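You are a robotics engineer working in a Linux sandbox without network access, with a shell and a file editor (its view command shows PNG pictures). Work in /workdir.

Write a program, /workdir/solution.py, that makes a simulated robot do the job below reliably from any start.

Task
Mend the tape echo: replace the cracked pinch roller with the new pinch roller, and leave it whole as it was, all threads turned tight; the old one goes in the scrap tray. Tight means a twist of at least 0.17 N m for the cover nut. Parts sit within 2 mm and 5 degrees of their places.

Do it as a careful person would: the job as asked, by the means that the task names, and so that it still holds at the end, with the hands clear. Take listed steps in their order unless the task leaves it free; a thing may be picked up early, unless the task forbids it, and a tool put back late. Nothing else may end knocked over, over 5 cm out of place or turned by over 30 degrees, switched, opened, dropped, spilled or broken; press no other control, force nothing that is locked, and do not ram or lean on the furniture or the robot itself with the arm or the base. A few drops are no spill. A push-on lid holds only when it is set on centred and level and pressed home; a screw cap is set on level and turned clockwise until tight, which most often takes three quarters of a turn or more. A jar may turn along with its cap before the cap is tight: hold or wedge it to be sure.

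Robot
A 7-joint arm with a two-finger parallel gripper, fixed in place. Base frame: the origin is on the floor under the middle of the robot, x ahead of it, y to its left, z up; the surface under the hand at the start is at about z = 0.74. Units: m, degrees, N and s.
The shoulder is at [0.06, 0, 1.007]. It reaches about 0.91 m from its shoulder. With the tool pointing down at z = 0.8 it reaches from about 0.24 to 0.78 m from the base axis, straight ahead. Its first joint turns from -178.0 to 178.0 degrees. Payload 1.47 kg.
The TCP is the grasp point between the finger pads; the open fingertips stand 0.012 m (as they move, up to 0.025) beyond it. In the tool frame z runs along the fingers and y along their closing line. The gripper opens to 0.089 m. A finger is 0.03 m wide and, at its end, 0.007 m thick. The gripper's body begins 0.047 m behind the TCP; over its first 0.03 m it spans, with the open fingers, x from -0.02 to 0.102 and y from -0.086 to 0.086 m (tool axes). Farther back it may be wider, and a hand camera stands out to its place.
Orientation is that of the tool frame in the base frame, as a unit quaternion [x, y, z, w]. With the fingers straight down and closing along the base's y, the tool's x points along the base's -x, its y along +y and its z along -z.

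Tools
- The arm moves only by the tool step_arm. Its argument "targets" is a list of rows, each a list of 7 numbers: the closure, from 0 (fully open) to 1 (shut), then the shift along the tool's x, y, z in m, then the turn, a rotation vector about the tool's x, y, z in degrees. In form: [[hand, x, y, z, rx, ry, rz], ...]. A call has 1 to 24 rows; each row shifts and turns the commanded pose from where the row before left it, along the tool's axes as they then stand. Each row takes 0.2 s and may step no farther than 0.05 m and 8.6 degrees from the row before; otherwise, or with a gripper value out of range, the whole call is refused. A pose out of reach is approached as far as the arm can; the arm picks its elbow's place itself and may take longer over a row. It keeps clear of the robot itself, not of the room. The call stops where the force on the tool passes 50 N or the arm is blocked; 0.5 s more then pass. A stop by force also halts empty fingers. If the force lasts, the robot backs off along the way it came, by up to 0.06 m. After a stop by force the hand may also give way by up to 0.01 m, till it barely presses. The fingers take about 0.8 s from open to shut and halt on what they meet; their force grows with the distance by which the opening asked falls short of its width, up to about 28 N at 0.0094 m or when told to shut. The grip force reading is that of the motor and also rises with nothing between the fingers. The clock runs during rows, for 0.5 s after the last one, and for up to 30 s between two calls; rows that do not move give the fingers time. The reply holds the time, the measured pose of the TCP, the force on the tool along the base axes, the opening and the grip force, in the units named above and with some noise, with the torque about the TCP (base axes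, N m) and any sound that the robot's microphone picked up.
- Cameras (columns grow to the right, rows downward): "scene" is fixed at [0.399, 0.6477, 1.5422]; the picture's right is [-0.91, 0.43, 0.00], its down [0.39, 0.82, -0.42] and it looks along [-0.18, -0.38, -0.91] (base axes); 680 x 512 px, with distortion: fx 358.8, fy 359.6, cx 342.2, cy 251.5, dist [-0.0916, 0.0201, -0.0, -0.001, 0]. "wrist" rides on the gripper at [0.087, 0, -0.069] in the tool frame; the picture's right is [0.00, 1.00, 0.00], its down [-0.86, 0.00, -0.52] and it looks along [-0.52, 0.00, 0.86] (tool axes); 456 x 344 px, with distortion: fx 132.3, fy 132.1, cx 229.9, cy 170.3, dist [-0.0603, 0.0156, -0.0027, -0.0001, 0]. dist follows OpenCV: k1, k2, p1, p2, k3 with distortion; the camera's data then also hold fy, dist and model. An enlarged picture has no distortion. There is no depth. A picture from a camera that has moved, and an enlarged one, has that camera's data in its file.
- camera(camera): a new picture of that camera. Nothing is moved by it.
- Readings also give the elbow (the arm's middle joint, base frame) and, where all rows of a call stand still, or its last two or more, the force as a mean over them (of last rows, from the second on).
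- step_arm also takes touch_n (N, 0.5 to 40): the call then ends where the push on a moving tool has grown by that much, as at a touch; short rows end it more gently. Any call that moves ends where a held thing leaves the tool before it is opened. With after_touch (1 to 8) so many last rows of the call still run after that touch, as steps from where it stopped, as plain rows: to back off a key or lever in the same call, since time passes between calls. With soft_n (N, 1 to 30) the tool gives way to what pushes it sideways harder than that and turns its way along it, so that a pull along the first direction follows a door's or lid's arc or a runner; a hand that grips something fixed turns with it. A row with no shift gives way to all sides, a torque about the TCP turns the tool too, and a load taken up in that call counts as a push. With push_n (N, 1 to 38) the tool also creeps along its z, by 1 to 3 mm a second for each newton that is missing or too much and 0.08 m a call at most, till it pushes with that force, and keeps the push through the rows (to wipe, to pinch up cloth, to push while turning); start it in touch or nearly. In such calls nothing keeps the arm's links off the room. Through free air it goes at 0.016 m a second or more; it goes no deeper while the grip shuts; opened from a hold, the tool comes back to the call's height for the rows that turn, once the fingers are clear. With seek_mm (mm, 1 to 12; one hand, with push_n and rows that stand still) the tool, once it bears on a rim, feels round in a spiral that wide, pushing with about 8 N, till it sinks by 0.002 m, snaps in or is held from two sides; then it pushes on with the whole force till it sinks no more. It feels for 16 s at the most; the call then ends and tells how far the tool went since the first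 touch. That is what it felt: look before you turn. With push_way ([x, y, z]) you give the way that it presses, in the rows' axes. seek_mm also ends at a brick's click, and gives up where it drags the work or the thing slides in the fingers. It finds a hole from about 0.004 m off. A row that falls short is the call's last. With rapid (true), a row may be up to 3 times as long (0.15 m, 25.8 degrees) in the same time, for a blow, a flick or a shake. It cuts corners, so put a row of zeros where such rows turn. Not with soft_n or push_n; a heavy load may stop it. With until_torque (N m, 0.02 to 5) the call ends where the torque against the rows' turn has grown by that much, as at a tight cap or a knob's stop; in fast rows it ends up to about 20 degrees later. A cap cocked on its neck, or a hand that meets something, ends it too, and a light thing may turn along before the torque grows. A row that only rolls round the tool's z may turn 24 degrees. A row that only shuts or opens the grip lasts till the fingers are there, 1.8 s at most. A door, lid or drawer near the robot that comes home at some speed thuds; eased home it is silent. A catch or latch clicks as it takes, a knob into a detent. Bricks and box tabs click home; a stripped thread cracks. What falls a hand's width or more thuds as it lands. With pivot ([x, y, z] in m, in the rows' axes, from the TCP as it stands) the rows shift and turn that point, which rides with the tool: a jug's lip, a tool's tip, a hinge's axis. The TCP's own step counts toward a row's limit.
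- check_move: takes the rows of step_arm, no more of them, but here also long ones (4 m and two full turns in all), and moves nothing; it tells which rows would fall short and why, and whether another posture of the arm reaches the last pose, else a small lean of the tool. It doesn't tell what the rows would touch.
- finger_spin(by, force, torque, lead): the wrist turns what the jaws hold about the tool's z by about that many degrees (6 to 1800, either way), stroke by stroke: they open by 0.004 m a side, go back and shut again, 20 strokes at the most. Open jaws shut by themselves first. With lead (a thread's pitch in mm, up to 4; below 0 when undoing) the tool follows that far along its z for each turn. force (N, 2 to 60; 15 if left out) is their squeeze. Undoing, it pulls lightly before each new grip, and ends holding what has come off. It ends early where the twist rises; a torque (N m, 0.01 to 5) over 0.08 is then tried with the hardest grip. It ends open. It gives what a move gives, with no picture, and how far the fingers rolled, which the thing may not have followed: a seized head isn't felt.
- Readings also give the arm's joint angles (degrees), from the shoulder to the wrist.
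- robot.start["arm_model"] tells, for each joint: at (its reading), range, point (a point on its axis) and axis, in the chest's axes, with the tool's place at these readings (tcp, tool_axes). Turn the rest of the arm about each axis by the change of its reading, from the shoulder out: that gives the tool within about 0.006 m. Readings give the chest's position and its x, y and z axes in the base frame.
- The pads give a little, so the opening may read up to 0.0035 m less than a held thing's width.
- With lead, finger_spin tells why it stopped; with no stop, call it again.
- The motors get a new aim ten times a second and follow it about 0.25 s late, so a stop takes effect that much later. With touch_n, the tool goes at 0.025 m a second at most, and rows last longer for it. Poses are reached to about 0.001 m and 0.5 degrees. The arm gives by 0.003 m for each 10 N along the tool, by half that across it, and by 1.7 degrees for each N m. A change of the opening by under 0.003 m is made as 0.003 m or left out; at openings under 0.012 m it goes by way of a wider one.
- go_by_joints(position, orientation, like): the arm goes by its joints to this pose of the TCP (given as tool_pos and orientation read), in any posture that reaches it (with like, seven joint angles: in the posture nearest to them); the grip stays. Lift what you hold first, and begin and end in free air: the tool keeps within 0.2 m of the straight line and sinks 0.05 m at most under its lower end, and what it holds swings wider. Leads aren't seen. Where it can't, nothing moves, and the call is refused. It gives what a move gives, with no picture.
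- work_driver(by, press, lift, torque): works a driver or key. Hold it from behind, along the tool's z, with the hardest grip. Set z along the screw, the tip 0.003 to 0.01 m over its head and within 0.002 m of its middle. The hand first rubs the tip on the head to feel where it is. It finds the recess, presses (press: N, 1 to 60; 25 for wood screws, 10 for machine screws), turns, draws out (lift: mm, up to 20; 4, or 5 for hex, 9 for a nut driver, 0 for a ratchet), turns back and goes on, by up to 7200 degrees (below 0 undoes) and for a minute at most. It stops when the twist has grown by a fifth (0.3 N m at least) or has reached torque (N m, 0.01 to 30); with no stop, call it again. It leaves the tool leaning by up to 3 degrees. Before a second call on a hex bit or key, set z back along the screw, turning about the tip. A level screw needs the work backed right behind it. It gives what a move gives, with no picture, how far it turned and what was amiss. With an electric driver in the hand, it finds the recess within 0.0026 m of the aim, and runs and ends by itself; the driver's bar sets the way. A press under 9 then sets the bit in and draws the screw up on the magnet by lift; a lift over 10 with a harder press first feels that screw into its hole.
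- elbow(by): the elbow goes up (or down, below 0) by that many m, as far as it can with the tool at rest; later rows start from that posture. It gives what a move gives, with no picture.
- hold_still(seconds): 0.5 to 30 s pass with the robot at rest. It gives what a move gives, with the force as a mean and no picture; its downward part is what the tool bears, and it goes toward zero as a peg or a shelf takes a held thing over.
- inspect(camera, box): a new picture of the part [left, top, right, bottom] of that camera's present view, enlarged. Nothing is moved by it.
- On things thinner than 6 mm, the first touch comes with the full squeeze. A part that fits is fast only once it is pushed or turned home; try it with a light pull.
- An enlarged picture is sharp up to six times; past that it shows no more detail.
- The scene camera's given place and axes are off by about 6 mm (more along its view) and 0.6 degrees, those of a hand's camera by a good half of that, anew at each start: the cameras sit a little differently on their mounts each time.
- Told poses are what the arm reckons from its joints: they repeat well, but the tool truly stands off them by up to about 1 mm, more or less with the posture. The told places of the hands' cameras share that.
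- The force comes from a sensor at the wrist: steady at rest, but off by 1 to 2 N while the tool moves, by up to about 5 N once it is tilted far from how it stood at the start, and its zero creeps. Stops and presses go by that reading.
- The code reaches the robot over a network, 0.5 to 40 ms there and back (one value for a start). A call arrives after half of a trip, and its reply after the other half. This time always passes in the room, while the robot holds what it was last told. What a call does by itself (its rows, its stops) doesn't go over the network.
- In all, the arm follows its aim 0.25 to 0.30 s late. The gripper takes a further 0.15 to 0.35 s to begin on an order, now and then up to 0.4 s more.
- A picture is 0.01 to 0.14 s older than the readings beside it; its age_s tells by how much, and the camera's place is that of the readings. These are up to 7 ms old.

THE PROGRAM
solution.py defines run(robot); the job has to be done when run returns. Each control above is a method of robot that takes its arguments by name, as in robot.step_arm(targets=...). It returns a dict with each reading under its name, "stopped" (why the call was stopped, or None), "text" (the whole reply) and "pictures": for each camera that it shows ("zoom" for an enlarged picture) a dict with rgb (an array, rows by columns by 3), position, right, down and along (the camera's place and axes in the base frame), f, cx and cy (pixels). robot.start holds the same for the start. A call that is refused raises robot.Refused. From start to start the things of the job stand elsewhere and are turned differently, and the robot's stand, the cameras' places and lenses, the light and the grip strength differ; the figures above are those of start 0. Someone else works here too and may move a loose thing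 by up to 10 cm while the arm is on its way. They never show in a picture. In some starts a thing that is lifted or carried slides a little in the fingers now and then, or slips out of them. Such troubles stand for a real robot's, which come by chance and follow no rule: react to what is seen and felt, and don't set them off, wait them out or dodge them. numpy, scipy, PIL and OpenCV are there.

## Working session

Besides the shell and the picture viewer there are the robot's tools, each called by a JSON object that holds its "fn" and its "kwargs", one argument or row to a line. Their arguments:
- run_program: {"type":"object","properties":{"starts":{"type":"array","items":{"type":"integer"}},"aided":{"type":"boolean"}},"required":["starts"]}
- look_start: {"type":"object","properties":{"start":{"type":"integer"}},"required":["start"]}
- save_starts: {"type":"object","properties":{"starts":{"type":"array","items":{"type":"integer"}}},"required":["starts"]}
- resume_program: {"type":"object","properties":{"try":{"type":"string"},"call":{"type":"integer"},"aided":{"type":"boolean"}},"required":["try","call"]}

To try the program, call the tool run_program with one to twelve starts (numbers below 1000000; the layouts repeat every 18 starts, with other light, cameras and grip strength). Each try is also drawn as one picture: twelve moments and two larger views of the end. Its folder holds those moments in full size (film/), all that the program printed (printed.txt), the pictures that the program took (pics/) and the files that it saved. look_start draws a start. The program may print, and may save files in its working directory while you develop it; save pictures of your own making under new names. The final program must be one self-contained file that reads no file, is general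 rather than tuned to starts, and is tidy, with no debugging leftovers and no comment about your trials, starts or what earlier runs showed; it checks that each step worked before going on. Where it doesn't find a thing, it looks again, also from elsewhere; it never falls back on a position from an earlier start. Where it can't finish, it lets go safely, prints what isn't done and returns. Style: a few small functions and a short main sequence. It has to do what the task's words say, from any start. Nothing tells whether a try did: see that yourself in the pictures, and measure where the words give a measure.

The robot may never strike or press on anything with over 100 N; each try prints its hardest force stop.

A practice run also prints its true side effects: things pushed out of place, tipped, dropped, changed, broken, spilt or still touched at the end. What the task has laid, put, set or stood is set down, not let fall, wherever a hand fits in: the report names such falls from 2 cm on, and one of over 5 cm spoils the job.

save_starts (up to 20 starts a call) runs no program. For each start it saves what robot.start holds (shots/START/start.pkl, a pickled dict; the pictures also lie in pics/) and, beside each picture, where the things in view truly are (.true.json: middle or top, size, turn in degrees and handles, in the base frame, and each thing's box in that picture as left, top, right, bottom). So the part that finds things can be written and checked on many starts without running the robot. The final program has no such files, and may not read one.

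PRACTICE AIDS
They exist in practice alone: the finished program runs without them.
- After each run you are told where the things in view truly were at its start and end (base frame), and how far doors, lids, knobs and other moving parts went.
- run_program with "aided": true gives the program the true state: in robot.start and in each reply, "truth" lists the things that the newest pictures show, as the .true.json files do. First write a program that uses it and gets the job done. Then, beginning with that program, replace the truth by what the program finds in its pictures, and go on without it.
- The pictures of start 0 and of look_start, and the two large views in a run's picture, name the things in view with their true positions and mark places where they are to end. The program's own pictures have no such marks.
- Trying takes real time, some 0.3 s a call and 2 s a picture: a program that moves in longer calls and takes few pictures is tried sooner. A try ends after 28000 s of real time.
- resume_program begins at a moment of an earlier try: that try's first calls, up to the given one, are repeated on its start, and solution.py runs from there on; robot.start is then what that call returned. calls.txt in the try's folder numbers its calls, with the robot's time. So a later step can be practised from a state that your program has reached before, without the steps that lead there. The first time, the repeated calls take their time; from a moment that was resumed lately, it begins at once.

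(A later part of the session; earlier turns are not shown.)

```bash
cd /workdir && sed -n 860,1290p dev/main.py
```

```text
    raise Setback("the tape echo is not to be seen")


def check_echo(arm, bench):
    """The echo's pose, seen afresh: it is loose, and may be nudged or moved."""
    def seen(span, reach):
        view = arm.look(middle, span)
        pose, quality = best_fit(sight(view, side, bench.echo, reach=reach) for side in (ECHO_FRONT, ECHO_REAR))
        return Pose(at(pose.p, bench.table), pose.R) if quality > 0.7 else None

    middle, stance = bench.on_echo((0, 0.02, 0.07)).p, (arm.p, arm.yaw)
    pose = seen(ECHO_FRONT.span, 0.015)
    if not pose:
        hover(arm, bench, middle, LOOKOUT)
        pose = seen(0.5, 0.12) or bench.echo
        glide(arm, bench, *stance)
    if np.linalg.norm(pose.p - bench.echo.p) > 0.008:
        bench.move_echo(pose)
        raise Setback("the tape echo has been moved")
    return pose


def check_hold(arm):
    """See how the part sits in the fingers; returns whether it was made out, and lies flat against them."""
    part, (offset, tilt) = arm.load, arm.hold
    view = arm.look(arm.p + arm.R @ offset, min(part.span, 0.16))

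    def best(reach, slides, tips, slack):
        places = offset + square(reach, 0.001)
        places = places[np.abs(places[:, 1]) < 0.0025]
        tries = [(arm.p + (places + slide * UP) @ arm.R.T, arm.R @ tool_axes(0, tilt + tip).T)
                 for slide in slides for tip in tips]
        return match(view, part, tries, 0.001, np.array(slack), arm.R)

    kept = best(0.002, [0], [0], [0.002, 0.001, 0.0003, 0.5, 1.5, 0.5])
    slid = best(0.008, [0, 0.004, 0.008], [0, -8, 8, -16, 16, -28, 28, -40, 40], [0.004, 0.001, 0.002, 0.5, 5, 0.5])
    pose, quality = slid if slid[1] > kept[1] + 0.1 else kept
    if quality > 0.35:
        x, _, z = pose.R[:, 2] @ arm.R
        arm.hold = Hold((pose.p - arm.p) @ arm.R, np.degrees(np.arctan2(x, -z)))
    return quality > 0.35 and arm.opening < part.width + 0.003


# ---------------------------------------------------------------- handling

def gap_for(part):
    return part.width + (0.016 if part.round else 0.026)


def best_stance(arm, bench, part, stances):
    """Of the stances, each with its merit, the least hemmed in that the arm reaches; noted as being tried."""
    heights, shape, rated = bench.heights(part), hand_shape(gap_for(part)), []
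    grounds = [(widened(heights, margin), cost) for margin, cost in CROWDING]
    for stance, merit in stances:
        R, twist = tool_axes(stance.yaw, stance.lean), abs(wrap(stance.yaw - azimuth(stance.middle)))
        p = stance.middle - R @ stance.offset
        if twist < 152 and np.linalg.norm(p - WRIST * R[:, 2] - SHOULDER) < WRIST_REACH + 0.02:
            pieces = [(points[:, 2] + 0.002, cell(points)) for points in (p + piece @ R.T for piece in shape)]
            crowding = sum(cost * (z < ground[cells]).any() for z, cells in pieces for ground, cost in grounds)
            rated.append((merit - crowding - 30 * bench.failed(stance.middle, stance) - twist / 100, p, stance))
    for _, p, stance in sorted(rated, key=lambda entry: -entry[0])[:25]:
        if all(arm.reaches(p + rise * UP, stance.yaw, stance.lean) for rise in (0, 0.06)):
            bench.failures.append(stance)
            return stance
    raise Setback(f"the hand cannot get there with the {part.name}")


def overhang(offset, lean):
    """How far the fingertips reach below the middle of a part between them."""
    s, c = np.sin(np.radians(lean)), np.cos(np.radians(lean))
    return (FINGERTIP - offset[2]) * c + HALF_FINGER * abs(s) + offset[0] * s


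def grip_offset(height, lean=0, x=0.0):
    """Where between the fingers to take a part whose middle is so high, keeping their tips off its support."""
    return np.array([x, 0, max(0.02, (overhang((x, 0, 0), lean) + 0.0018 - height) / np.cos(np.radians(lean)))])


def upright_lean(part, R, yaw, lean):
    """The lean at which a part with these axes stands upright, if taken at this yaw and lean."""
    x, _, z = R[:, 2] @ tool_axes(yaw, lean)
    tilt = np.degrees(np.arctan2(x, -z))
    return wrap(2 * (tilt - np.mean(LEANS))) / 2 + np.mean(LEANS) if part.top is part.under else tilt


def along_cover(bench, pose):
    """The yaw along the cover that keeps it the same way round as on the echo."""
    usual = bench.fitting_yaw(COVER)
    return usual + wrap(2 * (heading(pose.R[:, 0]) - usual)) / 2


def well_held(hold):
    return abs(hold.tilt) < 9 and abs(hold.offset[0]) < 0.008 and hold.offset[2] < FINGERTIP + 0.002


def settles_at(inclination):
    """How a round part comes to lie if let go at this angle from upright: 0, 90 or 180, or None if in doubt."""
    inclination = abs(wrap(inclination))
    return 0 if inclination < 36 else 90 if 70 < inclination < 110 else 180 if inclination > 144 else None


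def landings(part, hold):
    """Leans at which to set a held part down, the height of its middle then, and the merit: upright is best."""
    for lean in [np.clip(hold.tilt, *LEANS), *(range(LEANS[0], LEANS[1] + 1, 12) if part.round else ())]:
        inclination = abs(wrap(lean - hold.tilt))
        lie, rest = settles_at(inclination), part.rest(turn([0, inclination, 0]))
        if lie is not None:
            height = max(rest, overhang(hold.offset, lean))
            yield lean, height, -abs(inclination - lie) / 2 - lie / 2.5 * (part is not OLD_ROLLER) - 700 * (height - rest)


def grips(bench, part):
    """The ways to take a part, with their merits; one that lies wrong is best taken so that it can be tipped."""
    middle, R = bench.poses[part]
    if part is COVER:           # beside its middle if the stud is in the way there
        aside = (0,) if bench.seated(part) else (0, -0.03, 0.03)
        yaw = along_cover(bench, bench.poses[part])
        return [(Stance(middle, yaw, 0, grip_offset(part.height / 2, 0, x)), -600 * abs(x)) for x in aside]
    if bench.seated(part):
        return [(Stance(middle, bench.fitting_yaw(part), 0, grip_offset(part.height / 2)), 0)]
    stances = []
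    yaws = range(0, 360, 10) if abs(slant(R) - 90) > 75 else heading(R[:, 2]) + np.array([0, 180])
    for yaw, lean, x in product(yaws, range(LEANS[0], LEANS[1], 15), (0, -0.006, 0.006, -0.0115, 0.0115)):
        hold = Hold(grip_offset(part.rest(R), lean, x), upright_lean(part, R, yaw, lean))
        if hold.offset[2] < FINGERTIP - 0.0012:
            merit = max(merit for _, _, merit in landings(part, hold)) - 14 * (not well_held(hold))
            stances.append((Stance(middle, yaw, lean, hold.offset), merit - abs(lean) / 6 - 600 * abs(x)))
    return stances


def reach_for(arm, bench, part):
    """Find a part and bring the open fingers round it, looking once more from close by."""
    if part not in bench.poses:
        find(arm, bench, part)
    survey(arm, bench)
    pose = find(arm, bench, part)
    _, yaw, lean, offset = best_stance(arm, bench, part, grips(bench, part))
    near = pose.p - tool_axes(yaw, lean) @ (offset + (0, 0, 0.04))
    arm.grip(gap_for(part))
    glide(arm, bench, near, yaw, lean)
    arm.lower(near, yaw, lean)
    seen = examine(arm, bench, part, pose, 0.008)
    if not seen or part.round and abs(seen.R[:, 2] @ pose.R[:, 2]) < 0.8:
        raise Setback(f"the {part.name} does not lie as it did")
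    yaw = yaw if part.round else along_cover(bench, seen)
    R = tool_axes(yaw, lean)
    arm.lower(seen.p - R @ (offset + (0, 0, 0.014)), yaw, lean)
    arm.lower(seen.p - R @ offset, yaw, lean, 0.003, 0.006)
    arm.hold = Hold((seen.p - arm.p) @ R * (1, 0, 1), upright_lean(part, seen.R, yaw, lean))


def take(arm, bench, part):
    """Take a part from wherever it lies, unscrewing or easing it off if it is in its seat."""
    reach_for(arm, bench, part)
    seated = bench.seated(part)
    if seated and part is NUT:
        unscrew(arm)
    else:
        arm.grip(0)
    if not -0.004 < arm.opening - part.width < (0.004 if part.round else 0.018):
        raise Setback(f"the fingers missed the {part.name}")
    bench.failures.clear()
    arm.load = part
    if seated and part is CAP:
        arm.move(arm.p + 0.023 * UP, step=0.001, soft_n=2)
    else:
        arm.move(arm.p + 0.012 * UP, step=0.001 if seated else 0.003)
    del bench.poses[part]


def unscrew(arm):
    for _ in range(7):
        if "come off" in arm.call("finger_spin", by=-1800, lead=-1.0, torque=0.6):
            arm.closure = 1.0
            return
    raise Setback("the cover nut does not come off")


def set_down(arm, bench, places, yaws=range(0, 360, 15)):
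    """Set the held part on what lies at one of some places, feeling for the touch."""
    part = arm.load
    stances = [(Stance(place + height * UP, yaw, lean, arm.hold.offset), merit - 3 * rank)
               for lean, height, merit in landings(part, arm.hold) for rank, place in enumerate(places) for yaw in yaws]
    middle, yaw, lean, offset = best_stance(arm, bench, part, stances)
    R = tool_axes(yaw, lean)
    glide(arm, bench, middle - R @ offset, yaw, lean)
    check_hold(arm)
    p = middle - R @ arm.hold.offset
    arm.lower(p + 0.018 * UP, yaw, lean)
    if not arm.feel_down(p[2] - 0.008):
        raise Setback(f"nothing is there to bear the {part.name}")
    bench.failures.clear()
    inclination = wrap(arm.hold.tilt - lean)
    lie = turn(yaw * UP) @ turn([0, np.sign(inclination) * (settles_at(inclination) or 0), 0])
    bench.poses[part] = Pose(at(arm.held_pose().p, bench.relief(middle, part) + part.rest(lie)), lie)
    arm.grip(gap_for(part))
    arm.move(arm.p + 0.03 * UP, step=0.01)


def park(arm, bench, on_perch):
    """Set the held part down on its perch on the echo, or on a free spot of the table."""
    if arm.load is COVER:
        set_down(arm, bench, [bench.on_echo(COVER.perch).p], [bench.fitting_yaw(COVER)])
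    else:
        set_down(arm, bench, [bench.on_echo(arm.load.perch).p] if on_perch else bench.free_spots(arm.p))


def fetch(arm, bench, part):
    """End with the part upright and well within the fingers, setting it down and taking it anew as needed."""
    for _ in range(7):
        if not arm.load:
            take(arm, bench, part)
        if check_hold(arm) and well_held(arm.hold):
            return
        park(arm, bench, False)
    raise Setback(f"the {part.name} does not come to sit well in the fingers")


def fit(arm, bench, part):
    """Fetch a part, line it up over its seat and feel it down into it."""
    if arm.load:                # after a setback the echo is surveyed anew, with the hand empty
        park(arm, bench, False)
    fetch(arm, bench, part)
    glide(arm, bench, at(bench.on_echo(part.seat).p, bench.table + 0.145), bench.fitting_yaw(part))
    if part is not COVER:
        check_echo(arm, bench)
    seat, yaw = bench.on_echo(part.seat).p + part.proud * UP, bench.fitting_yaw(part)
    if not (check_hold(arm) and well_held(arm.hold)):
        raise Setback(f"the {part.name} has slid in the fingers")
    lean = arm.hold.tilt if abs(arm.hold.tilt) > 1.5 else 0
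    p = seat - tool_axes(yaw, lean) @ arm.hold.offset
    arm.settle(at(p, arm.p[2]), yaw, lean)
    arm.lower(p + 0.026 * UP, yaw, lean)
    arm.settle(p + 0.025 * UP, yaw, lean)
    arm.feel_down(p[2] - 0.004)
    if arm.p[2] > p[2] + 0.0025:
        arm.call("step_arm", targets=arm.still(4), push_n=6, seek_mm=3)
        arm.feel_down(p[2] - 0.004)
    if arm.p[2] > p[2] + 0.0025:
        raise Setback(f"the {part.name} does not go into its place")
    bench.poses[part], arm.load = Pose(seat, bench.echo.R), None


def confirm_seated(arm, bench, part):
    """Let go of a part, rise and see that it sits where it belongs."""
    arm.grip(gap_for(part))
    arm.move(arm.p + 0.02 * UP, step=0.005)
    arm.move(at(arm.p, bench.table + OVERLOOK))
    if not (examine(arm, bench, part, bench.on_echo(part.seat)) and bench.seated(part)):
        raise Setback(f"the {part.name} is not seen in its place")


def touch_top(arm, top, margin):
    """Height of a top near this point, felt with the shut fingers, which stay on it."""
    arm.move(at(arm.p, top[2] + SHUT_TIP + margin + 0.008), step=0.01)
    arm.grip(0)
    arm.lower(top + (SHUT_TIP + margin) * UP, None, 0)
    if not arm.feel_down(top[2] + SHUT_TIP - margin, 0.001):
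        raise Setback("the fingers met nothing where a part should be")
    return arm.p[2] - SHUT_TIP


# ---------------------------------------------------------------- the steps

def get_bearings(arm, bench):
    """Find the echo and see from three sides what stands round it."""
    arm.grip(FULL_OPENING)
    arm.unwind(bench.table + LOOKOUT)
    bench.echo = find_echo(arm, bench)
    for x in (0.2, -0.2, 0):
        hover(arm, bench, bench.on_echo((x, 0.04, 0)).p, LOOKOUT)
        bench.map_table(arm.look())
    view = arm.look(bench.on_echo(COVER.perch).p, 0.3)
    margins = np.vstack([line((x, -0.02, 0.0655), (x, 0.1, 0.0655), 20) for x in (-0.108, 0.108)])
    pose, quality = sight(view, ECHO, bench.echo, 0.01)
    if quality < LIKENESS:
        raise Setback("the tape echo is no longer seen where it stood")
    bench.grey = np.median(view.colour(ECHO.placed(*pose, None, margins)[0]), 0)[:2]


def calibrate(arm, bench):
    """Find the error of the wrist camera's mount and the table's height, by looking at the nut and touching it."""
    bench.poses = {COVER: bench.on_echo(COVER.seat)}
    nut, way = bench.on_echo(NUT.seat), azimuth(bench.echo.p)
    views, pixels = [], []
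    for height, aside, swing in ((0.27, 0, 0), (OVERLOOK, 0, -80), (OVERLOOK, 0.05, 0), (OVERLOOK, 0, 80), (OVERLOOK, 0, 0)):
        hover(arm, bench, nut.p + turn(way * UP) @ (-aside, aside, 0), height, way + swing)
        views.append(arm.look(nut.p, NUT.span))
        pose, quality = sight(views[-1], NUT, nut, 0.01, 0.018)
        if quality < LIKENESS:
            get_bearings(arm, bench)
            raise Setback("the cover nut is not seen on the cover")
        pixels.append(views[-1].project(pose.p))

    def misfit(x, z):
        errors = [view.remount(x[:6]).project(at(x[6:], z)) - pixel for view, pixel in zip(views, pixels)]
        return np.concatenate(errors + [x[:3] / 0.004, x[3:6] / 0.25])

    first = least_squares(misfit, [*arm.mount, *nut.p[:2]], x_scale="jac", args=(nut.p[2],))
    z = touch_top(arm, at(first.x[6:], nut.p[2] + NUT.height / 2), 0.012) - NUT.height / 2
    best = least_squares(misfit, first.x, x_scale="jac", args=(z,))
    if np.abs(best.fun).max() > 6:
        raise Setback("the views of the cover nut do not agree")
    arm.mount, bench.table = best.x[:6], z - NUT.seat[2]
    bench.echo = Pose(at(best.x[6:], bench.table), bench.echo.R)
    bench.poses = {part: bench.on_echo(part.seat) for part in (NUT, COVER, CAP, OLD_ROLLER)}
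    arm.move(arm.p + 0.03 * UP, step=0.01)
    arm.grip(FULL_OPENING)


def lay_aside(arm, bench, part):
    """Take a part off and see it lie on its perch; a small one that has come to lie on the table may stay there."""
    if not arm.load:
        if part.round and not bench.seated(part) and find(arm, bench, part).p[2] < bench.table + 0.03:
            return
        take(arm, bench, part)
    check_hold(arm)
    park(arm, bench, abs(arm.hold.tilt) < 12)
    if not examine(arm, bench, part, bench.poses[part], 0.008):
        raise Setback(f"the {part.name} is not seen where it was set")


def in_tray(bench, part):
    tray, pose = bench.poses[TRAY], bench.poses[part]
    return (np.abs((pose.p - tray.p) @ tray.R) < (0.042, 0.035, 0.02)).all()


def scrap(arm, bench, part):
    """Set a part down in the scrap tray and see it lie there."""
    tray = find(arm, bench, TRAY)
    if not arm.load:
        take(arm, bench, part)
    check_hold(arm)
    set_down(arm, bench, [at(tray.p, bench.table + TRAY_BLOCKS[1][4])])
    find(arm, bench, part)
    if not (examine(arm, bench, TRAY, tray) and in_tray(bench, part)):
        raise Setback(f"the {part.name} is not seen in the tray")


def put_back(arm, bench, part):
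    fit(arm, bench, part)
    confirm_seated(arm, bench, part)


def press_on(arm, bench, cap):
    """Set the cap on the spindle and press, harder each time, until it snaps home."""
    arm.sounds = ""
    fit(arm, bench, cap)
    top = at(arm.held_pose().p, bench.table + cap.seat[2] + cap.height / 2)
    arm.grip(gap_for(cap))
    touch_top(arm, top + cap.proud * UP, 0.006)
    for force in (14, 20, 26, 32, 38):
        if "snap" not in arm.sounds:
            arm.call("step_arm", targets=arm.still(8), push_n=force, soft_n=2)
    arm.call("step_arm", targets=arm.still(10), push_n=1, soft_n=1)
    if "snap" not in arm.sounds and touch_top(arm, top, 0.004) > top[2] + 0.0008:
        raise Setback("the roller cap does not snap home")
    arm.move(arm.p + 0.01 * UP, step=0.003)
    confirm_seated(arm, bench, cap)


def screw_on(arm, bench, nut):
    """Set the nut on the stud, turn it tight and feel that it stands as low as it did."""
    fit(arm, bench, nut)
    tight = 0
    for _ in range(9):
        if tight < 2:
            tight = tight + 1 if "twist" in arm.call("finger_spin", by=1080, lead=1.0, torque=TWIST) else 0
    arm.grip(gap_for(nut))
    bench.poses[nut] = bench.on_echo(nut.seat)
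    top = bench.poses[nut].p + nut.height / 2 * UP
    if tight < 2 or touch_top(arm, top + 0.003 * UP, 0.007) > top[2] + 0.0012:
        raise Setback("the cover nut does not come tight on the cover")
    arm.move(arm.p + 0.02 * UP, step=0.005)


def stand_clear(arm, bench):
    """Set down what is still held and lift the open hand clear of the work."""
    if arm.load:
        park(arm, bench, False)
    arm.move(at(arm.p, max(arm.p[2], bench.table + OVERLOOK + 0.05)))
    arm.grip(FULL_OPENING)


def back_off(arm, bench):
    """After a setback: note where a lost part fell, loosen empty fingers and draw back."""
    if arm.lost:
        bench.lose(arm.lost, arm.held_pose().p)
        arm.lost = None
    if not arm.load and arm.opening > 0.005:
        arm.grip(min(arm.opening + 0.008, FULL_OPENING))
    if arm.p[2] < bench.table + OVERLOOK:
        arm.move(arm.p + 0.03 * UP, step=0.006)


def persist(arm, bench, step, *things):
    """Do a step, beginning it anew after each setback; returns whether it got done."""
    for attempt in range(8):
        try:
            if attempt:
                back_off(arm, bench)
            step(arm, bench, *things)
            return True
        except (Setback, arm.robot.Refused) as setback:
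            print("Setback:", setback)
    return False


STEPS = [("find the tape echo", get_bearings),
         ("calibrate the camera", calibrate),
         ("find the scrap tray", find, TRAY),
         ("find the new roller", find, NEW_ROLLER),
         ("unscrew the cover nut", lay_aside, NUT),
         ("lift the head cover off", lay_aside, COVER),
         ("pull the roller cap off", lay_aside, CAP),
         ("put the cracked roller in the scrap tray", scrap, OLD_ROLLER),
         ("fit the new roller", put_back, NEW_ROLLER),
         ("press the roller cap on", press_on, CAP),
         ("put the head cover back", put_back, COVER),
         ("screw the cover nut tight", screw_on, NUT)]


def run(robot):
    arm, bench = Arm(robot), Bench()
    done = 0
    while done < len(STEPS) and persist(arm, bench, *STEPS[done][1:]):
        done += 1
    persist(arm, bench, stand_clear)
    left = [step[0] for step in STEPS[done:]]
    print("Not done: " + "; ".join(left) if left else "The tape echo is mended.")
```

```bash
cd /workdir && cp dev/main.py solution.py && python3 -c "import solution" && cat dev/inject.py dev/x4.py dev/mkres.py dev/rp.py dev/sumlog.sh
```

```text
# ======== drop injection ========
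import random
_I={'left':0,'rng':random.Random(1)}
_call=Arm.call
def _inject_call(self,name,**k):
    if name=='step_arm' and self.load and _I['left'] and self.load.name in _I['who'] and 'push_n' not in k:
        rows=k['targets']; d=np.cumsum([np.linalg.norm(r[1:4]) for r in rows])
        if d[-1]<_I['after']: _I['after']-=d[-1]
        else:
            n=int(np.searchsorted(d,_I['after'])); _I['after0']=_I['after']; _I['left']-=1; _I['after']=_I['rng'].uniform(*_I['span'])
            c=1-(self.load.width+0.012)/FULL_OPENING
            f=1-(d[n]-_I['after0'])/max(np.linalg.norm(rows[n][1:4]),1e-6); rows=list(rows); rows[n]=[rows[n][0]]+[f*x for x in rows[n][1:]]
            rows=rows[:min(n+1,22)]+[[c,0,0,0,0,0,0]]*1+[[1,0,0,0,0,0,0]]*1
            self.state=self.robot.step_arm(targets=rows[:-1]); self.robot.hold_still(seconds=0.5); self.state=self.robot.step_arm(targets=rows[-1:])
            _log('!! DROP',_S['n'],self.load.name,'at',((self.held_pose().p-_I['bench'].echo.p)@_I['bench'].echo.R*1000).round(),self.state.get('heard'),self.opening)
            part=self.load; self.lost,self.load=self.load,None; _I['dropped']=part
            raise Setback('injected drop of the %s'%part.name)
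    return _call(self,name,**k)
Arm.call=_inject_call
def _arm_drop(bench,part,lo,hi):
    _I.update(left=1,who=[part.name],span=(lo,hi),bench=bench); _I['after']=_I['rng'].uniform(lo,hi)
def _trial(arm,bench,step,part,lo,hi):
    n=_S['n']; _arm_drop(bench,part,lo,hi); ok=persist(arm,bench,step,part); _I['left']=0
    print('TRIAL',step.__name__,part.name,'ok' if ok else 'FAILED',_S['n']-n,'calls'); return ok
def _truth(part): 
    t=_S['truth'][_NAMES.get(part.name,part.name)]; b=_I['bench']; return ((t['centre']-b.echo.p)@b.echo.R*1000).round(),t['tilt']
_take=take
def take(arm,bench,part):
    try: _take(arm,bench,part)
    finally:
        if _I.get('dropped') is part and not arm.lost and _I.get('lay'): print('  had lain',*_I.pop('lay')); _I['dropped']=None
_grips=grips
def grips(bench,part):
    if _I.get('dropped') is part and 'lay' not in _I: _I['lay']=_truth(part)
    return _grips(bench,part)
def experiment(arm,bench):
    _I['rng'].seed(_S['n']+int(arm.p[0]*1e4))
    for i in range(5):
        if not _trial(arm,bench,lay_aside,CAP,0.02,0.13): break
        if not _trial(arm,bench,press_on,CAP,0.01,0.13): break
    persist(arm,bench,stand_clear)
"""mkres.py run call exp.py : build solution.py that resumes at a step boundary and runs experiment(arm,bench)"""
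import sys,pickle,base64,zlib,os,json,glob
run,n=sys.argv[1:3]; rd='/workdir/runs/'+run
st=pickle.load(open('%s/state%03d.pkl'%(rd,int(n)),'rb'))
blob=base64.b64encode(zlib.compress(pickle.dumps(st))).decode()
open('/workdir/dev/extra_res.py','w').write('''
import base64,zlib
def _resume(robot):
    n,mount,table,echo,grey,poses,bound,missing,eye,sight=pickle.loads(zlib.decompress(base64.b64decode("%s")))
    TH={t.name:t for t in (TRAY,COVER,NUT,CAP,OLD_ROLLER,NEW_ROLLER)}
    _S['n']=n
    st=robot.hold_still(seconds=0.5); st=dict(st); st['pictures']={'wrist':robot.camera(camera='wrist')['pictures']['wrist']}; robot.start=st
    arm,bench=Arm(robot),Bench(); arm.mount=mount; arm.eye,arm.sight=eye,sight; arm.closure=1-arm.opening/FULL_OPENING
    bench.table,bench.echo,bench.grey,bench.bound=table,Pose(*echo),grey,bound/100.
    bench.poses={TH[k]:Pose(*v) for k,v in poses.items()}; bench.missing={TH[k]:v for k,v in missing.items()}
    experiment(arm,bench)
def _rest(arm,bench,first):
    for step in STEPS[first:]:
        if not persist(arm,bench,*step[1:]): print('FAILED',step[0]); break
    else: print('mended')
    persist(arm,bench,stand_clear)
_run=_resume
'''%blob)
os.system('/workdir/dev/mk.sh dev/extra_res.py '+' '.join('dev/'+e for e in sys.argv[3:]))
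"""replay helpers for runs made with main.py+trace"""
import sys,glob,json,pickle,cv2,numpy as np,importlib
sys.path.insert(0,'/workdir/dev')
import main as M
np.set_printoptions(precision=4, suppress=True, linewidth=190)
TH={t.name:t for t in (M.TRAY,M.COVER,M.NUT,M.CAP,M.OLD_ROLLER,M.NEW_ROLLER)}
def rundir(r): return r if r.startswith('/') else glob.glob('/workdir/runs/'+r)[0]
def pics(run):
    run=rundir(run)
    calls=[int(l.split()[0]) for l in open(run+'/calls.txt') if l.split()[-1]=='inspect']
    files=sorted(glob.glob(run+'/pics/*_zoom.png'),key=lambda f:int(f.split('/')[-1].split('_')[0]))
    return dict(zip(calls[-len(files):],files))
def pic(run,n):
    f=pics(run)[n]; d=json.load(open(f[:-4]+'.json')); d['rgb']=cv2.imread(f)[:,:,::-1].copy(); return d
def state(run,n):
    run=rundir(run)
    fs=[f for f in sorted(glob.glob(run+'/state*.pkl'),key=lambda f:int(f.split('state')[-1][:-4])) if int(f.split('state')[-1][:-4])<=n]
    _,mount,table,echo,grey,poses,bare=pickle.load(open(fs[-1],'rb'))[:7]
    b=M.Bench(); b.table=table; b.echo=echo and M.Pose(*echo); b.grey=grey; b.poses={TH[k]:M.Pose(*v) for k,v in poses.items()}
    if bare.ndim==2: b.bound=bare/100.
    return mount,b
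def view(run,n,m=None):
    return M.View(pic(run,n),state(run,m or n)[0])
def draw(v,thing,pose,im=None,col=(0,255,0)):
    im=v.rgb[:,:,::-1].astype('u1').copy() if im is None else im
    for u in v.project(thing.placed(*pose,v.eye)[0]): cv2.circle(im,tuple(int(round(x)) for x in u),1,col,-1)
    return im
if __name__=='__main__':
    # rp.py run cols width n1 n2 ...  -> a.png with the last fit of each picture drawn
    from mont import mont
    run=rundir(sys.argv[1]); P=pics(run); rec=pickle.load(open(run+'/rec.pkl','rb')); ims=[]
    for n in map(int,sys.argv[4:]):
        im=cv2.imread(P[n]); r=[x for x in rec if x[0]==n]
        if r:
            r=r[-1]; v=M.View(pic(run,n),np.zeros(6)); v.eye,v.axes=r[5],r[6]
            th=TH.get(r[1]) or M.ECHO
            draw(v,th,(r[2],r[3]),im); cv2.putText(im,'%s q %.2f'%(r[1],r[4]),(3,40),0,0.7,(0,255,255),2)
        cv2.putText(im,str(n),(3,18),0,0.7,(0,255,0),2); ims.append(im)
    mont(ims,'/workdir/dev/a.png',int(sys.argv[2]),int(sys.argv[3]))
#!/bin/bash
# sumlog.sh run from to : condensed log
awk -v a=${2:-0} -v b=${3:-9999} '{n=$1; if($1=="=====")n=$2; gsub("#","",n); if(n+0>0)c=n+0; if(c>=a&&c<=b)print}' /workdir/runs/$1/log.txt | sed -e 's/stopped in row/row/; s/step_arm //; s/ slant / s/; s/ yaw / y/; s/\[ /[/g; s/  */ /g' | cut -c1-${4:-150}
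```

{"fn": "run_program", "kwargs": {
  "starts": [118,221,324]
}}

```text
start 118: the program ran to its end; ended at 821 s after 340 calls; force stops 0; side effects: none; picture: runs/032_start118/film.png
truly, at the start (base frame, m): tape echo middle [0.454, 0.449, 0.8], turned -33.0 degrees; new pinch roller middle [0.169, 0.584, 0.747], turned -104.0 degrees; head cover middle [0.435, 0.42, 0.827], turned -33.0 degrees; cover nut middle [0.435, 0.42, 0.855], turned -33.0 degrees; scrap tray top [0.276, 0.635, 0.744], turned -26.0 degrees; badge tin middle [0.52, 0.145, 0.749], turned -33.0 degrees; tape echo mix knob middle [0.477, 0.329, 0.778], turned to 135.0 degrees (shut 0.0, open 270.0); tape echo repeat knob middle [0.442, 0.351, 0.778], turned to 135.0 degrees (shut 0.0, open 270.0); blue card box left front ear middle [0.589, 0.092, 0.741], turned to -0.0 degrees (shut 90.0, open 0.0); tape echo time knob middle [0.406, 0.374, 0.778], turned to 135.0 degrees (shut 0.0, open 270.0); memory stick pack middle [0.59, 0.216, 0.748], turned 39.0 degrees
truly, at the end (base frame, m): tape echo middle [0.454, 0.449, 0.8], turned -33.0 degrees; head cover middle [0.435, 0.42, 0.827], turned -33.0 degrees; cover nut middle [0.435, 0.419, 0.855], turned -165.0 degrees; cracked pinch roller middle [0.276, 0.635, 0.751], turned -30.0 degrees; scrap tray top [0.276, 0.635, 0.744], turned -26.0 degrees; tape echo time knob middle [0.406, 0.374, 0.778], turned to 135.0 degrees (shut 0.0, open 270.0); tape echo repeat knob middle [0.442, 0.351, 0.778], turned to 135.0 degrees (shut 0.0, open 270.0); tape echo mix knob middle [0.477, 0.329, 0.778], turned to 135.0 degrees (shut 0.0, open 270.0); memory stick pack middle [0.59, 0.216, 0.748], turned 39.0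 degrees; cased cassette middle [0.692, 0.298, 0.775], turned 45.0 degrees; scrap tray middle [0.276, 0.635, 0.753], turned -26.0 degrees; badge tin middle [0.52, 0.145, 0.749], turned -33.0 degrees; tape echo leaflet middle [0.499, 0.771, 0.873], turned -47.0 degrees; blue card box left side middle [0.661, 0.164, 0.741], turned to 0.0 degrees (shut 90.0, open 0.0); blue card box left front ear middle [0.589, 0.092, 0.741], turned to -0.0 degrees (shut 90.0, open 0.0)
truly, parts that move: tape echo mix knob turns from 0 (shut) to 270 (open) degrees: 135 at the start, 135 to 135 on the way, 135 at the end; tape echo repeat knob turns from 0 (shut) to 270 (open) degrees: 135 at the start, 135 to 135 on the way, 135 at the end; blue card box left front ear turns from 90 (shut) to 0 (open) degrees: -0 at the start, -0 to -0 on the way, -0 at the end; tape echo time knob turns from 0 (shut) to 270 (open) degrees: 135 at the start, 135 to 135 on the way, 135 at the end; blue card box left side turns from 90 (shut) to 0 (open) degrees: 0 at the start, 0 to 0 on the way, 0 at the end; blue card box left back ear turns from 90 (shut) to 0 (open) degrees: 0 at the start, 0 to 0 on the way, 0 at the end; blue card box left lid wing turns from 90 (shut) to 0 (open) degrees: 0 at the start, 0 to 0 on the way, 0 at the end
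Setback: the head cover has slid in the fingers
The tape echo is mended.

start 221: the program ran to its end; ended at 742 s after 303 calls; force stops 0; side effects: none; picture: runs/032_start221/film.png
truly, at the start (base frame, m): tape echo middle [0.492, 0.457, 0.8], turned -39.0 degrees; new pinch roller middle [0.189, 0.599, 0.747], turned -23.0 degrees; head cover middle [0.47, 0.43, 0.827], turned -39.0 degrees; cover nut middle [0.47, 0.43, 0.855], turned -39.0 degrees; scrap tray top [0.349, 0.655, 0.744], turned -1.0 degrees; tape echo repeat knob middle [0.469, 0.361, 0.778], turned to 135.0 degrees (shut 0.0, open 270.0); tape echo time knob middle [0.436, 0.387, 0.778], turned to 135.0 degrees (shut 0.0, open 270.0); tape echo mix knob middle [0.501, 0.335, 0.778], turned to 135.0 degrees (shut 0.0, open 270.0); badge tin middle [0.52, 0.216, 0.749], turned -33.0 degrees; memory stick pack middle [0.59, 0.286, 0.748], turned 39.0 degrees; blue card box left front ear middle [0.589, 0.163, 0.741], turned to -0.0 degrees (shut 90.0, open 0.0); cased cassette middle [0.692, 0.369, 0.775], turned 45.0 degrees; blue card box left side middle [0.661, 0.235, 0.741], turned to 0.0 degrees (shut 90.0, open 0.0); blue card box left back ear middle [0.73, 0.305, 0.741], turned to 0.0 degrees (shut 90.0, open 0.0)
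truly, at the end (base frame, m): tape echo middle [0.491, 0.457, 0.8], turned -39.0 degrees; head cover middle [0.468, 0.43, 0.827], turned -39.0 degrees; cover nut middle [0.469, 0.429, 0.855], turned -79.0 degrees; cracked pinch roller middle [0.349, 0.656, 0.751], turned 0.0 degrees; scrap tray top [0.35, 0.655, 0.744], turned -1.0 degrees; tape echo time knob middle [0.434, 0.387, 0.778], turned to 135.0 degrees (shut 0.0, open 270.0); tape echo repeat knob middle [0.467, 0.361, 0.778], turned to 135.0 degrees (shut 0.0, open 270.0); tape echo mix knob middle [0.499, 0.334, 0.778], turned to 135.0 degrees (shut 0.0, open 270.0); memory stick pack middle [0.59, 0.286, 0.748], turned 39.0 degrees; cased cassette middle [0.692, 0.369, 0.775], turned 45.0 degrees; badge tin middle [0.52, 0.216, 0.749], turned -33.0 degrees; scrap tray middle [0.35, 0.655, 0.753], turned -1.0 degrees; tape echo leaflet middle [0.575, 0.738, 0.873], turned -50.0 degrees; blue card box left side middle [0.661, 0.235, 0.741], turned to 0.0 degrees (shut 90.0, open 0.0); blue card box left back ear middle [0.73, 0.305, 0.741], turned to 0.0 degrees (shut 90.0, open 0.0); blue card box left front ear middle [0.589, 0.163, 0.741], turned to -0.0 degrees (shut 90.0, open 0.0)
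truly, parts that move: tape echo repeat knob turns from 0 (shut) to 270 (open) degrees: 135 at the start, 135 to 135 on the way, 135 at the end; tape echo time knob turns from 0 (shut) to 270 (open) degrees: 135 at the start, 135 to 135 on the way, 135 at the end; tape echo mix knob turns from 0 (shut) to 270 (open) degrees: 135 at the start, 135 to 135 on the way, 135 at the end; blue card box left front ear turns from 90 (shut) to 0 (open) degrees: -0 at the start, -0 to -0 on the way, -0 at the end; blue card box left side turns from 90 (shut) to 0 (open) degrees: 0 at the start, 0 to 0 on the way, 0 at the end; blue card box left back ear turns from 90 (shut) to 0 (open) degrees: 0 at the start, 0 to 0 on the way, 0 at the end; blue card box left lid wing turns from 90 (shut) to 0 (open) degrees: 0 at the start, 0 to 0 on the way, 0 at the end
The tape echo is mended.

start 324: the program ran to its end; ended at 722 s after 298 calls; force stops 0; side effects: none; picture: runs/032_start324/film.png
truly, at the start (base frame, m): tape echo middle [0.463, 0.444, 0.8], turned -78.0 degrees; new pinch roller middle [0.248, 0.506, 0.747], turned -134.0 degrees; head cover middle [0.428, 0.437, 0.827], turned -78.0 degrees; cover nut middle [0.428, 0.437, 0.855], turned -78.0 degrees; scrap tray top [0.251, 0.636, 0.744], turned 86.0 degrees; tape echo time knob middle [0.375, 0.425, 0.778], turned to 135.0 degrees (shut 0.0, open 270.0); tape echo repeat knob middle [0.384, 0.384, 0.778], turned to 135.0 degrees (shut 0.0, open 270.0); tape echo mix knob middle [0.393, 0.343, 0.778], turned to 135.0 degrees (shut 0.0, open 270.0); scrap tray middle [0.251, 0.636, 0.753], turned 86.0 degrees
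truly, at the end (base frame, m): tape echo middle [0.462, 0.444, 0.8], turned -78.0 degrees; head cover middle [0.427, 0.437, 0.827], turned -78.0 degrees; cover nut middle [0.428, 0.437, 0.855], turned 61.0 degrees; cracked pinch roller middle [0.251, 0.635, 0.751], turned -90.0 degrees; scrap tray top [0.251, 0.636, 0.744], turned 86.0 degrees; scrap tray middle [0.251, 0.636, 0.753], turned 86.0 degrees; memory stick pack middle [0.626, 0.251, 0.748], turned 39.0 degrees; badge tin middle [0.555, 0.18, 0.749], turned -33.0 degrees; cased cassette middle [0.727, 0.333, 0.775], turned 45.0 degrees; tape echo leaflet middle [0.687, 0.671, 0.873], turned -30.0 degrees; blue card box left side middle [0.696, 0.2, 0.741], turned to 0.0 degrees (shut 90.0, open 0.0); blue card box left front ear middle [0.624, 0.128, 0.741], turned to -0.0 degrees (shut 90.0, open 0.0); blue card box left back ear middle [0.766, 0.269, 0.741], turned to 0.0 degrees (shut 90.0, open 0.0)
truly, parts that move: tape echo time knob turns from 0 (shut) to 270 (open) degrees: 135 at the start, 135 to 135 on the way, 135 at the end; tape echo repeat knob turns from 0 (shut) to 270 (open) degrees: 135 at the start, 135 to 135 on the way, 135 at the end; tape echo mix knob turns from 0 (shut) to 270 (open) degrees: 135 at the start, 135 to 135 on the way, 135 at the end; blue card box left front ear turns from 90 (shut) to 0 (open) degrees: -0 at the start, -0 to -0 on the way, -0 at the end; blue card box left side turns from 90 (shut) to 0 (open) degrees: 0 at the start, 0 to 0 on the way, 0 at the end; blue card box left back ear turns from 90 (shut) to 0 (open) degrees: 0 at the start, 0 to 0 on the way, 0 at the end; blue card box left lid wing turns from 90 (shut) to 0 (open) degrees: 0 at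 the start, 0 to 0 on the way, 0 at the end
The tape echo is mended.
```

View /workdir/runs/032_start118/film.png

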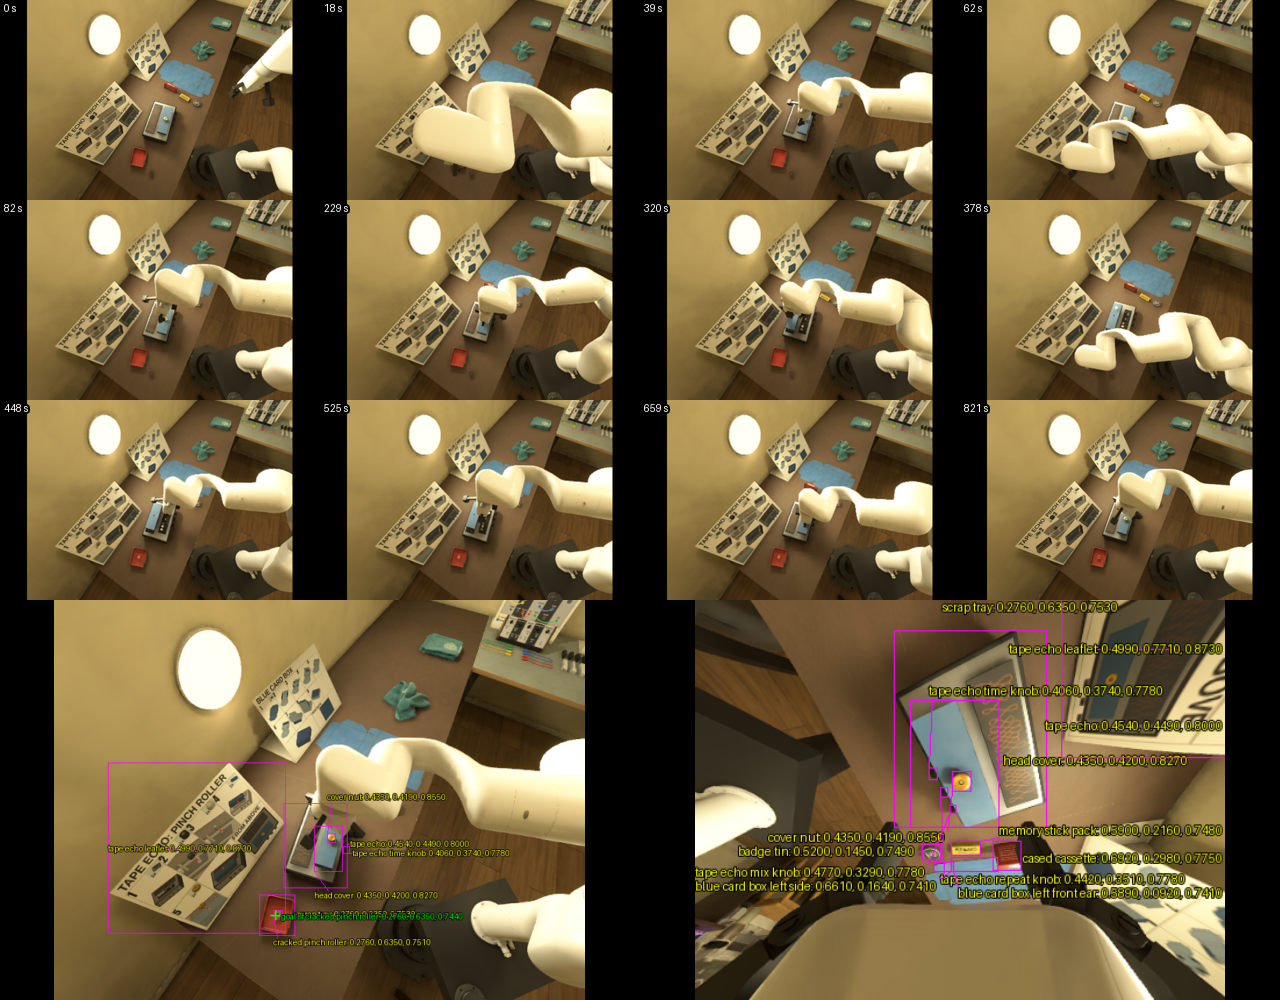

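```bash
cd /workdir && cp dev/main.py dev/main_v2.py && python3 dev/rp.py 031_start16 3 400 140 143 147 153 156 && dev/sumlog.sh 031_start16 128 175 170
```

```text
 129 track [3.3 1.8 1.2] F [0.7, 0.3, -0.7] [0.4324, 0.2449, 0.8805] 24
 129 {'soft_n': 2} t 349.4 [0.4324, 0.2449, 0.8805] F [0.7, 0.3, -0.7] w 0.0189 gf 28.0 pop 
 #130 roller cap q 0.76 [0.4314 0.2447 0.86 ] s2 y23.8 err [-0.6 -0.3 -0. ] tilt 1 hold [-0.2 -0.3 20.5] tilt -0.4 kept 0.75 slid 0.76
 132 best_stance roller cap at [0.4961 0.2894 0.8612] rel 4 lean -0 x -0.000 [0, 0, 0, 0, 0, 0]
 134 hold_still {'seconds': 0.5} t 353.4 [0.4646, 0.2665, 0.8937] F [0.7, 0.3, -0.5] w 0.0313 gf 0.1 [25.7, 8.8, 7.9, 118.7, -1.5, 54.2, 2.2]
!! DROP 135 roller cap at [51. 36. 133.] None 0.0
## Setback: injected drop of the roller cap
 140 changes roller cap ['err [-30.8 -14.7 30.2] tilt 150', 'err [-42.8 -30.7 -0.8] tilt 150', 'err [-8.8 -4.7 -0.8] tilt 150', 'err [ 1.2 291.3 -65.8] tilt 150', 'err [1
 #141 roller cap q 0.43 [0.4398 0.2512 0.8492] s90 y159.4 err [-23.2 -9.8 34.2] tilt 150 M 0.00 D 0.00
 #142 roller cap q 0.37 [0.4298 0.2368 0.8142] s0 y95.9 err [-33.2 -24.2 -0.8] tilt 150 M 0.00 D 0.30
 #143 roller cap q 0.44 [0.4629 0.2614 0.8177] s148 y64.3 err [-0.1 0.4 2.7] tilt 150 M 0.00 D 0.00
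 #144 roller cap q 0.28 [0.467 0.5596 0.7532] s90 y21.1 err [ 4. 298.6 -61.8] tilt 150 M 0.00 D 0.00
 #145 roller cap q 0.18 [0.4838 0.5261 0.7532] s90 y20.4 err [20.8 265.1 -61.8] tilt 150 M 0.00 D 0.00
 #148 roller cap q 0.54 [0.428 0.2167 0.8196] s49 y-145.4 err [-35. -44.3 4.6] tilt 150 M 0.32 D 0.00
 #149 roller cap q 0.29 [0.5154 0.3178 0.8232] s90 y34.7 err [52.4 56.8 8.2] tilt 150 M 0.00 D 0.00
 #150 roller cap q 0.42 [0.441 0.2486 0.8182] s90 y120.9 err [-22. -12.4 3.2] tilt 150 M 0.00 D 0.00
 #151 roller cap q 0.48 [0.4481 0.2481 0.8196] s55 y-144.4 err [-14.9 -12.9 4.6] tilt 150 M 0.35 D 0.00
 #153 roller cap q 0.54 [0.4579 0.2574 0.8184] s121 y-171.9 err [-5.1 -3.6 3.4] tilt 150 M 0.37 D 0.00
 #156 roller cap q 0.35 [0.4583 0.2514 0.8166] s90 y-113.6 err [-4.7 -9.6 1.6] tilt 150 M 0.00 D 0.00
 156 pin_down roller cap [0.4583 0.2514 0.8166] err [-4.7 -9.6 1.6] tilt 150 M 0.00
 #158 roller cap q 0.41 [0.4254 0.21 0.8194] s111 y34.6 err [-37.6 -51. 4.4] tilt 150 M 0.00 D 0.00
 158 pin_down roller cap [0.4254 0.21 0.8194] err [-37.6 -51. 4.4] tilt 150 M 0.00
 #167 roller cap q 0.45 [0.3968 0.3234 0.8372] s90 y-133.8 err [-66.2 62.4 22.2] tilt 150 M 0.00 D 0.00
 #168 roller cap q 0.42 [0.3957 0.2867 0.8182] s90 y111.3 err [-67.3 25.7 3.2] tilt 150 M 0.00 D 0.00
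 #169 roller cap q 0.47 [0.3715 0.3462 0.8182] s90 y-138.7 err [-91.5 85.2 3.2] tilt 150 M 0.20 D 0.00
 #170 roller cap q 0.50 [0.4631 0.2356 0.8182] s90 y-57.2 err [ 0.1 -25.4 3.2] tilt 150 M 0.27 D 0.00
 #171 roller cap q 0.45 [0.53 0.295 0.8147] s90 y-145.9 err [67. 34. -0.3] tilt 150 M 0.00 D 0.00
 #172 roller cap q 0.45 [0.515 0.317 0.8147] s90 y-145.1 err [52. 56. -0.3] tilt 150 M 0.05 D 0.00
 #173 roller cap q 0.41 [0.4838 0.3626 0.8147] s90 y-146.4 err [20.8 101.6 -0.3] tilt 150 M 0.00 D 0.00
 #174 roller cap q 0.41 [0.4718 0.3801 0.8147] s90 y-145.9 err [ 8.8 119.1 -0.3] tilt 150 M 0.00 D 0.00
```

View /workdir/dev/a.png

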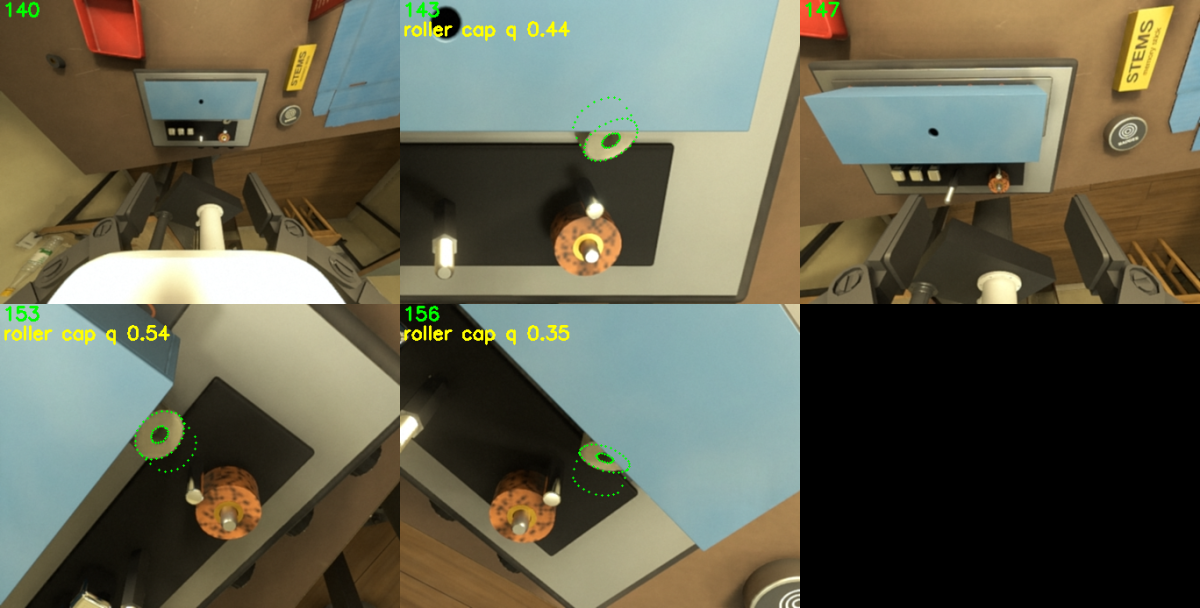

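```bash
cd /workdir && cat dev/ed.py && grep -l "left the fingers" runs/*/log.txt | head -20; for r in $(grep -l "left the fingers" runs/*/log.txt); do echo $r; grep -B4 "left the fingers" $r | cut -c1-170 | tail -12; done | head -70
```

```text
def sub(*pairs,f='/workdir/dev/main.py'):
    s=open(f).read()
    for a,b in zip(pairs[::2],pairs[1::2]):
        assert s.count(a)==1,(s.count(a),a)
        s=s.replace(a,b)
    open(f,'w').write(s)
runs/015_start1/log.txt
runs/018_start8/log.txt
runs/019_start8/log.txt
runs/022_start1/log.txt
runs/023_start1/log.txt
runs/024_start3/log.txt
runs/015_start1/log.txt
   65 finger_spin {'by': -1800, 'lead': -1.0, 'torque': 0.6} t 152.5 [0.4239, -0.063, 0.8785] F [0.1, -0.3, -0.1] w 0.036 gf 0.1   -880.0 [5.7, -12.4, -15.7, 145.4, -3.6,
   66 finger_spin {'by': -1800, 'lead': -1.0, 'torque': 0.6} t 227.9 [0.4243, -0.0627, 0.8809] F [0.1, 0.0, 0.4] w 0.036 gf 0.1   -910.0 [11.1, -12.5, -20.8, 144.5, -5.7,
   67 finger_spin {'by': -1800, 'lead': -1.0, 'torque': 0.6} t 273.6 [0.4247, -0.0627, 0.8871] F [-0.1, -0.2, -0.1] w 0.0239 gf 27.9 it has come off its thread and is sti
   70 step_arm {} t 280.8 [0.4737, -0.0073, 0.9162] F [-0.1, 0.3, 0.1] w 0.0 gf 22.5 stopped in row 6: the held thing left the tool; the commanded pose is now t   
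## Setback: the cover nut has left the fingers
--
   see #145 cover nut q 0.66 [ 0.6071 -0.1691  0.8956] slant 1.4 yaw -24.3 err [ 0.1 -1.1 -0.4] tilt 1
  145 check_hold True [-0.2  1.2 20. ] tilt 1.5
  147 best_stance cover nut at [0.592  0.148  0.7477] rel -4 lean 1 gap 0.046
   148 step_arm {} t 380.7 [0.5913, 0.1378, 0.9149] F [0.1, 0.3, 0.2] w 0.0 gf 22.7 stopped in row 10: the held thing left the tool; the commanded pose is now  thud  
## Setback: the cover nut has left the fingers
runs/018_start8/log.txt
   #169 head cover q 0.89 [0.5557 0.0238 0.8284] slant 1 yaw -90.5 err [-0.3 -0.2  1.4] tilt 0 
   #174 head cover q 0.92 [0.5567 0.0237 0.8271] slant 0 yaw -90.5 err [ 0.7 -0.3  0.1] tilt 0 
   #179 head cover q 0.92 [0.5572 0.0233 0.839 ] slant 0 yaw 89.2 err [ 0.2 -0.7 -0. ] tilt 0 hold [-0.3  0.2 20.1] tilt 0.0 kept 0.88 slid 0.92
   180 step_arm {} t 452.1 [0.5566, 0.0239, 0.9142] F [-0.3, -0.2, -0.4] w 0.0224 gf 2.2 stopped in row 5: the held thing left the tool   
## Setback: the head cover has left the fingers
--
   #416 roller cap q 0.46 [0.5653 0.0701 0.827 ] slant 90 yaw 99.8 err [-62.7  96.1 -34. ] tilt 0 
   #421 roller cap q 0.58 [0.5613 0.0691 0.8318] slant 89 yaw 93.3 err [-66.7  95.1 -29.2] tilt 0 hold [ 0.2 -1.1 19.4] tilt 89.0 kept 0.53 slid 0.58
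  423 best_stance roller cap at [0.52   0.24   0.7497] rel 8 lean -1 x 0.000 [0, 0, 1, 0, 0, 1]
   424 step_arm {} t 746.8 [0.5664, 0.0708, 0.879] F [0.2, 0.2, -0.4] w 0.0 gf 23.2 stopped in row 2: the held thing left the tool   
## Setback: the roller cap has left the fingers
runs/019_start8/log.txt
   #190 new roller q 0.88 [0.8212 0.0415 0.7473] slant 0 yaw 48.5 err [ 0.2 -0.5  0.3] tilt 0 M 0.68 
   #195 new roller q 0.85 [0.8212 0.041  0.7591] slant 0 yaw -25.5 err [-0.8 -1.  -0.9] tilt 1 hold [-9.4 -0.  21.7] tilt 24.1 kept 0.84 slid 0.85
  197 best_stance new roller at [ 0.608  -0.18    0.7472] rel -78 lean 24 x -0.009 [0, 0, 0, 0, 0, 0]
   198 step_arm {} t 461.1 [0.8204, 0.0416, 0.8819] F [0.9, -0.4, 1.5] w 0.0 gf 22.9 stopped in row 6: the held thing left the tool   
## Setback: the new roller has left the fingers
runs/022_start1/log.txt
           ~~~~~~~~~~~^^^^^^^^^^^^^^^^^^^^^^^^^^^^^^^^^^^^^^^^^
  File "solution.py", line 437, in follow
    stopped = self.call("step_arm", targets=rows[first:first + 24], **feel)
  File "solution.py", line 400, in call
    raise Setback(f"the {self.lost.name} has left the fingers")
<run_path>.Setback: the cover nut has left the fingers
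runs/023_start1/log.txt
  481 pin_down roller cap [0.5387 0.1455 0.7462] err [ 0.7 -0.5  1.2] tilt 0 M 0.50
  483 best_stance roller cap at [0.5387 0.1455 0.7462] rel -3 lean 0 x 0.000 [0, 0, 0, 0, 0, 0]
   #487 roller cap q 0.87 [0.5391 0.1453 0.7463] slant 0 yaw 65.5 err [ 1.1 -0.7  1.3] tilt 0 M 0.65 
   491 step_arm {} t 876.1 [0.5389, 0.1451, 0.7793] F [-0.3, 0.0, -0.2] w 0.0 gf 23.0 stopped in row 7: the held thing left the tool   
## FAIL the roller cap has left the fingers
runs/024_start3/log.txt
  174 best_stance new roller at [0.4652 0.3373 0.747 ] rel 40 lean 0 x 0.000 [0, 0, 0, 0, 0, 1]
   #178 new roller q 0.83 [0.4652 0.337  0.7471] slant 0 yaw -14.0 err [ 0.2 -0.   0.1] tilt 0 M 0.62 
   #183 new roller q 0.83 [0.4646 0.3363 0.7591] slant 0 yaw -17.6 err [-0.4 -0.7  0.1] tilt 0 hold [-0.2  0.2 20.2] tilt 0.2 kept 0.83 slid 0.83
   184 step_arm {} t 414.9 [0.4714, 0.3185, 0.8194] F [-0.5, 0.0, -0.1] w 0.0 gf 20.8 stopped in row 4: the held thing left the tool   
## Setback: the new roller has left the fingers
```

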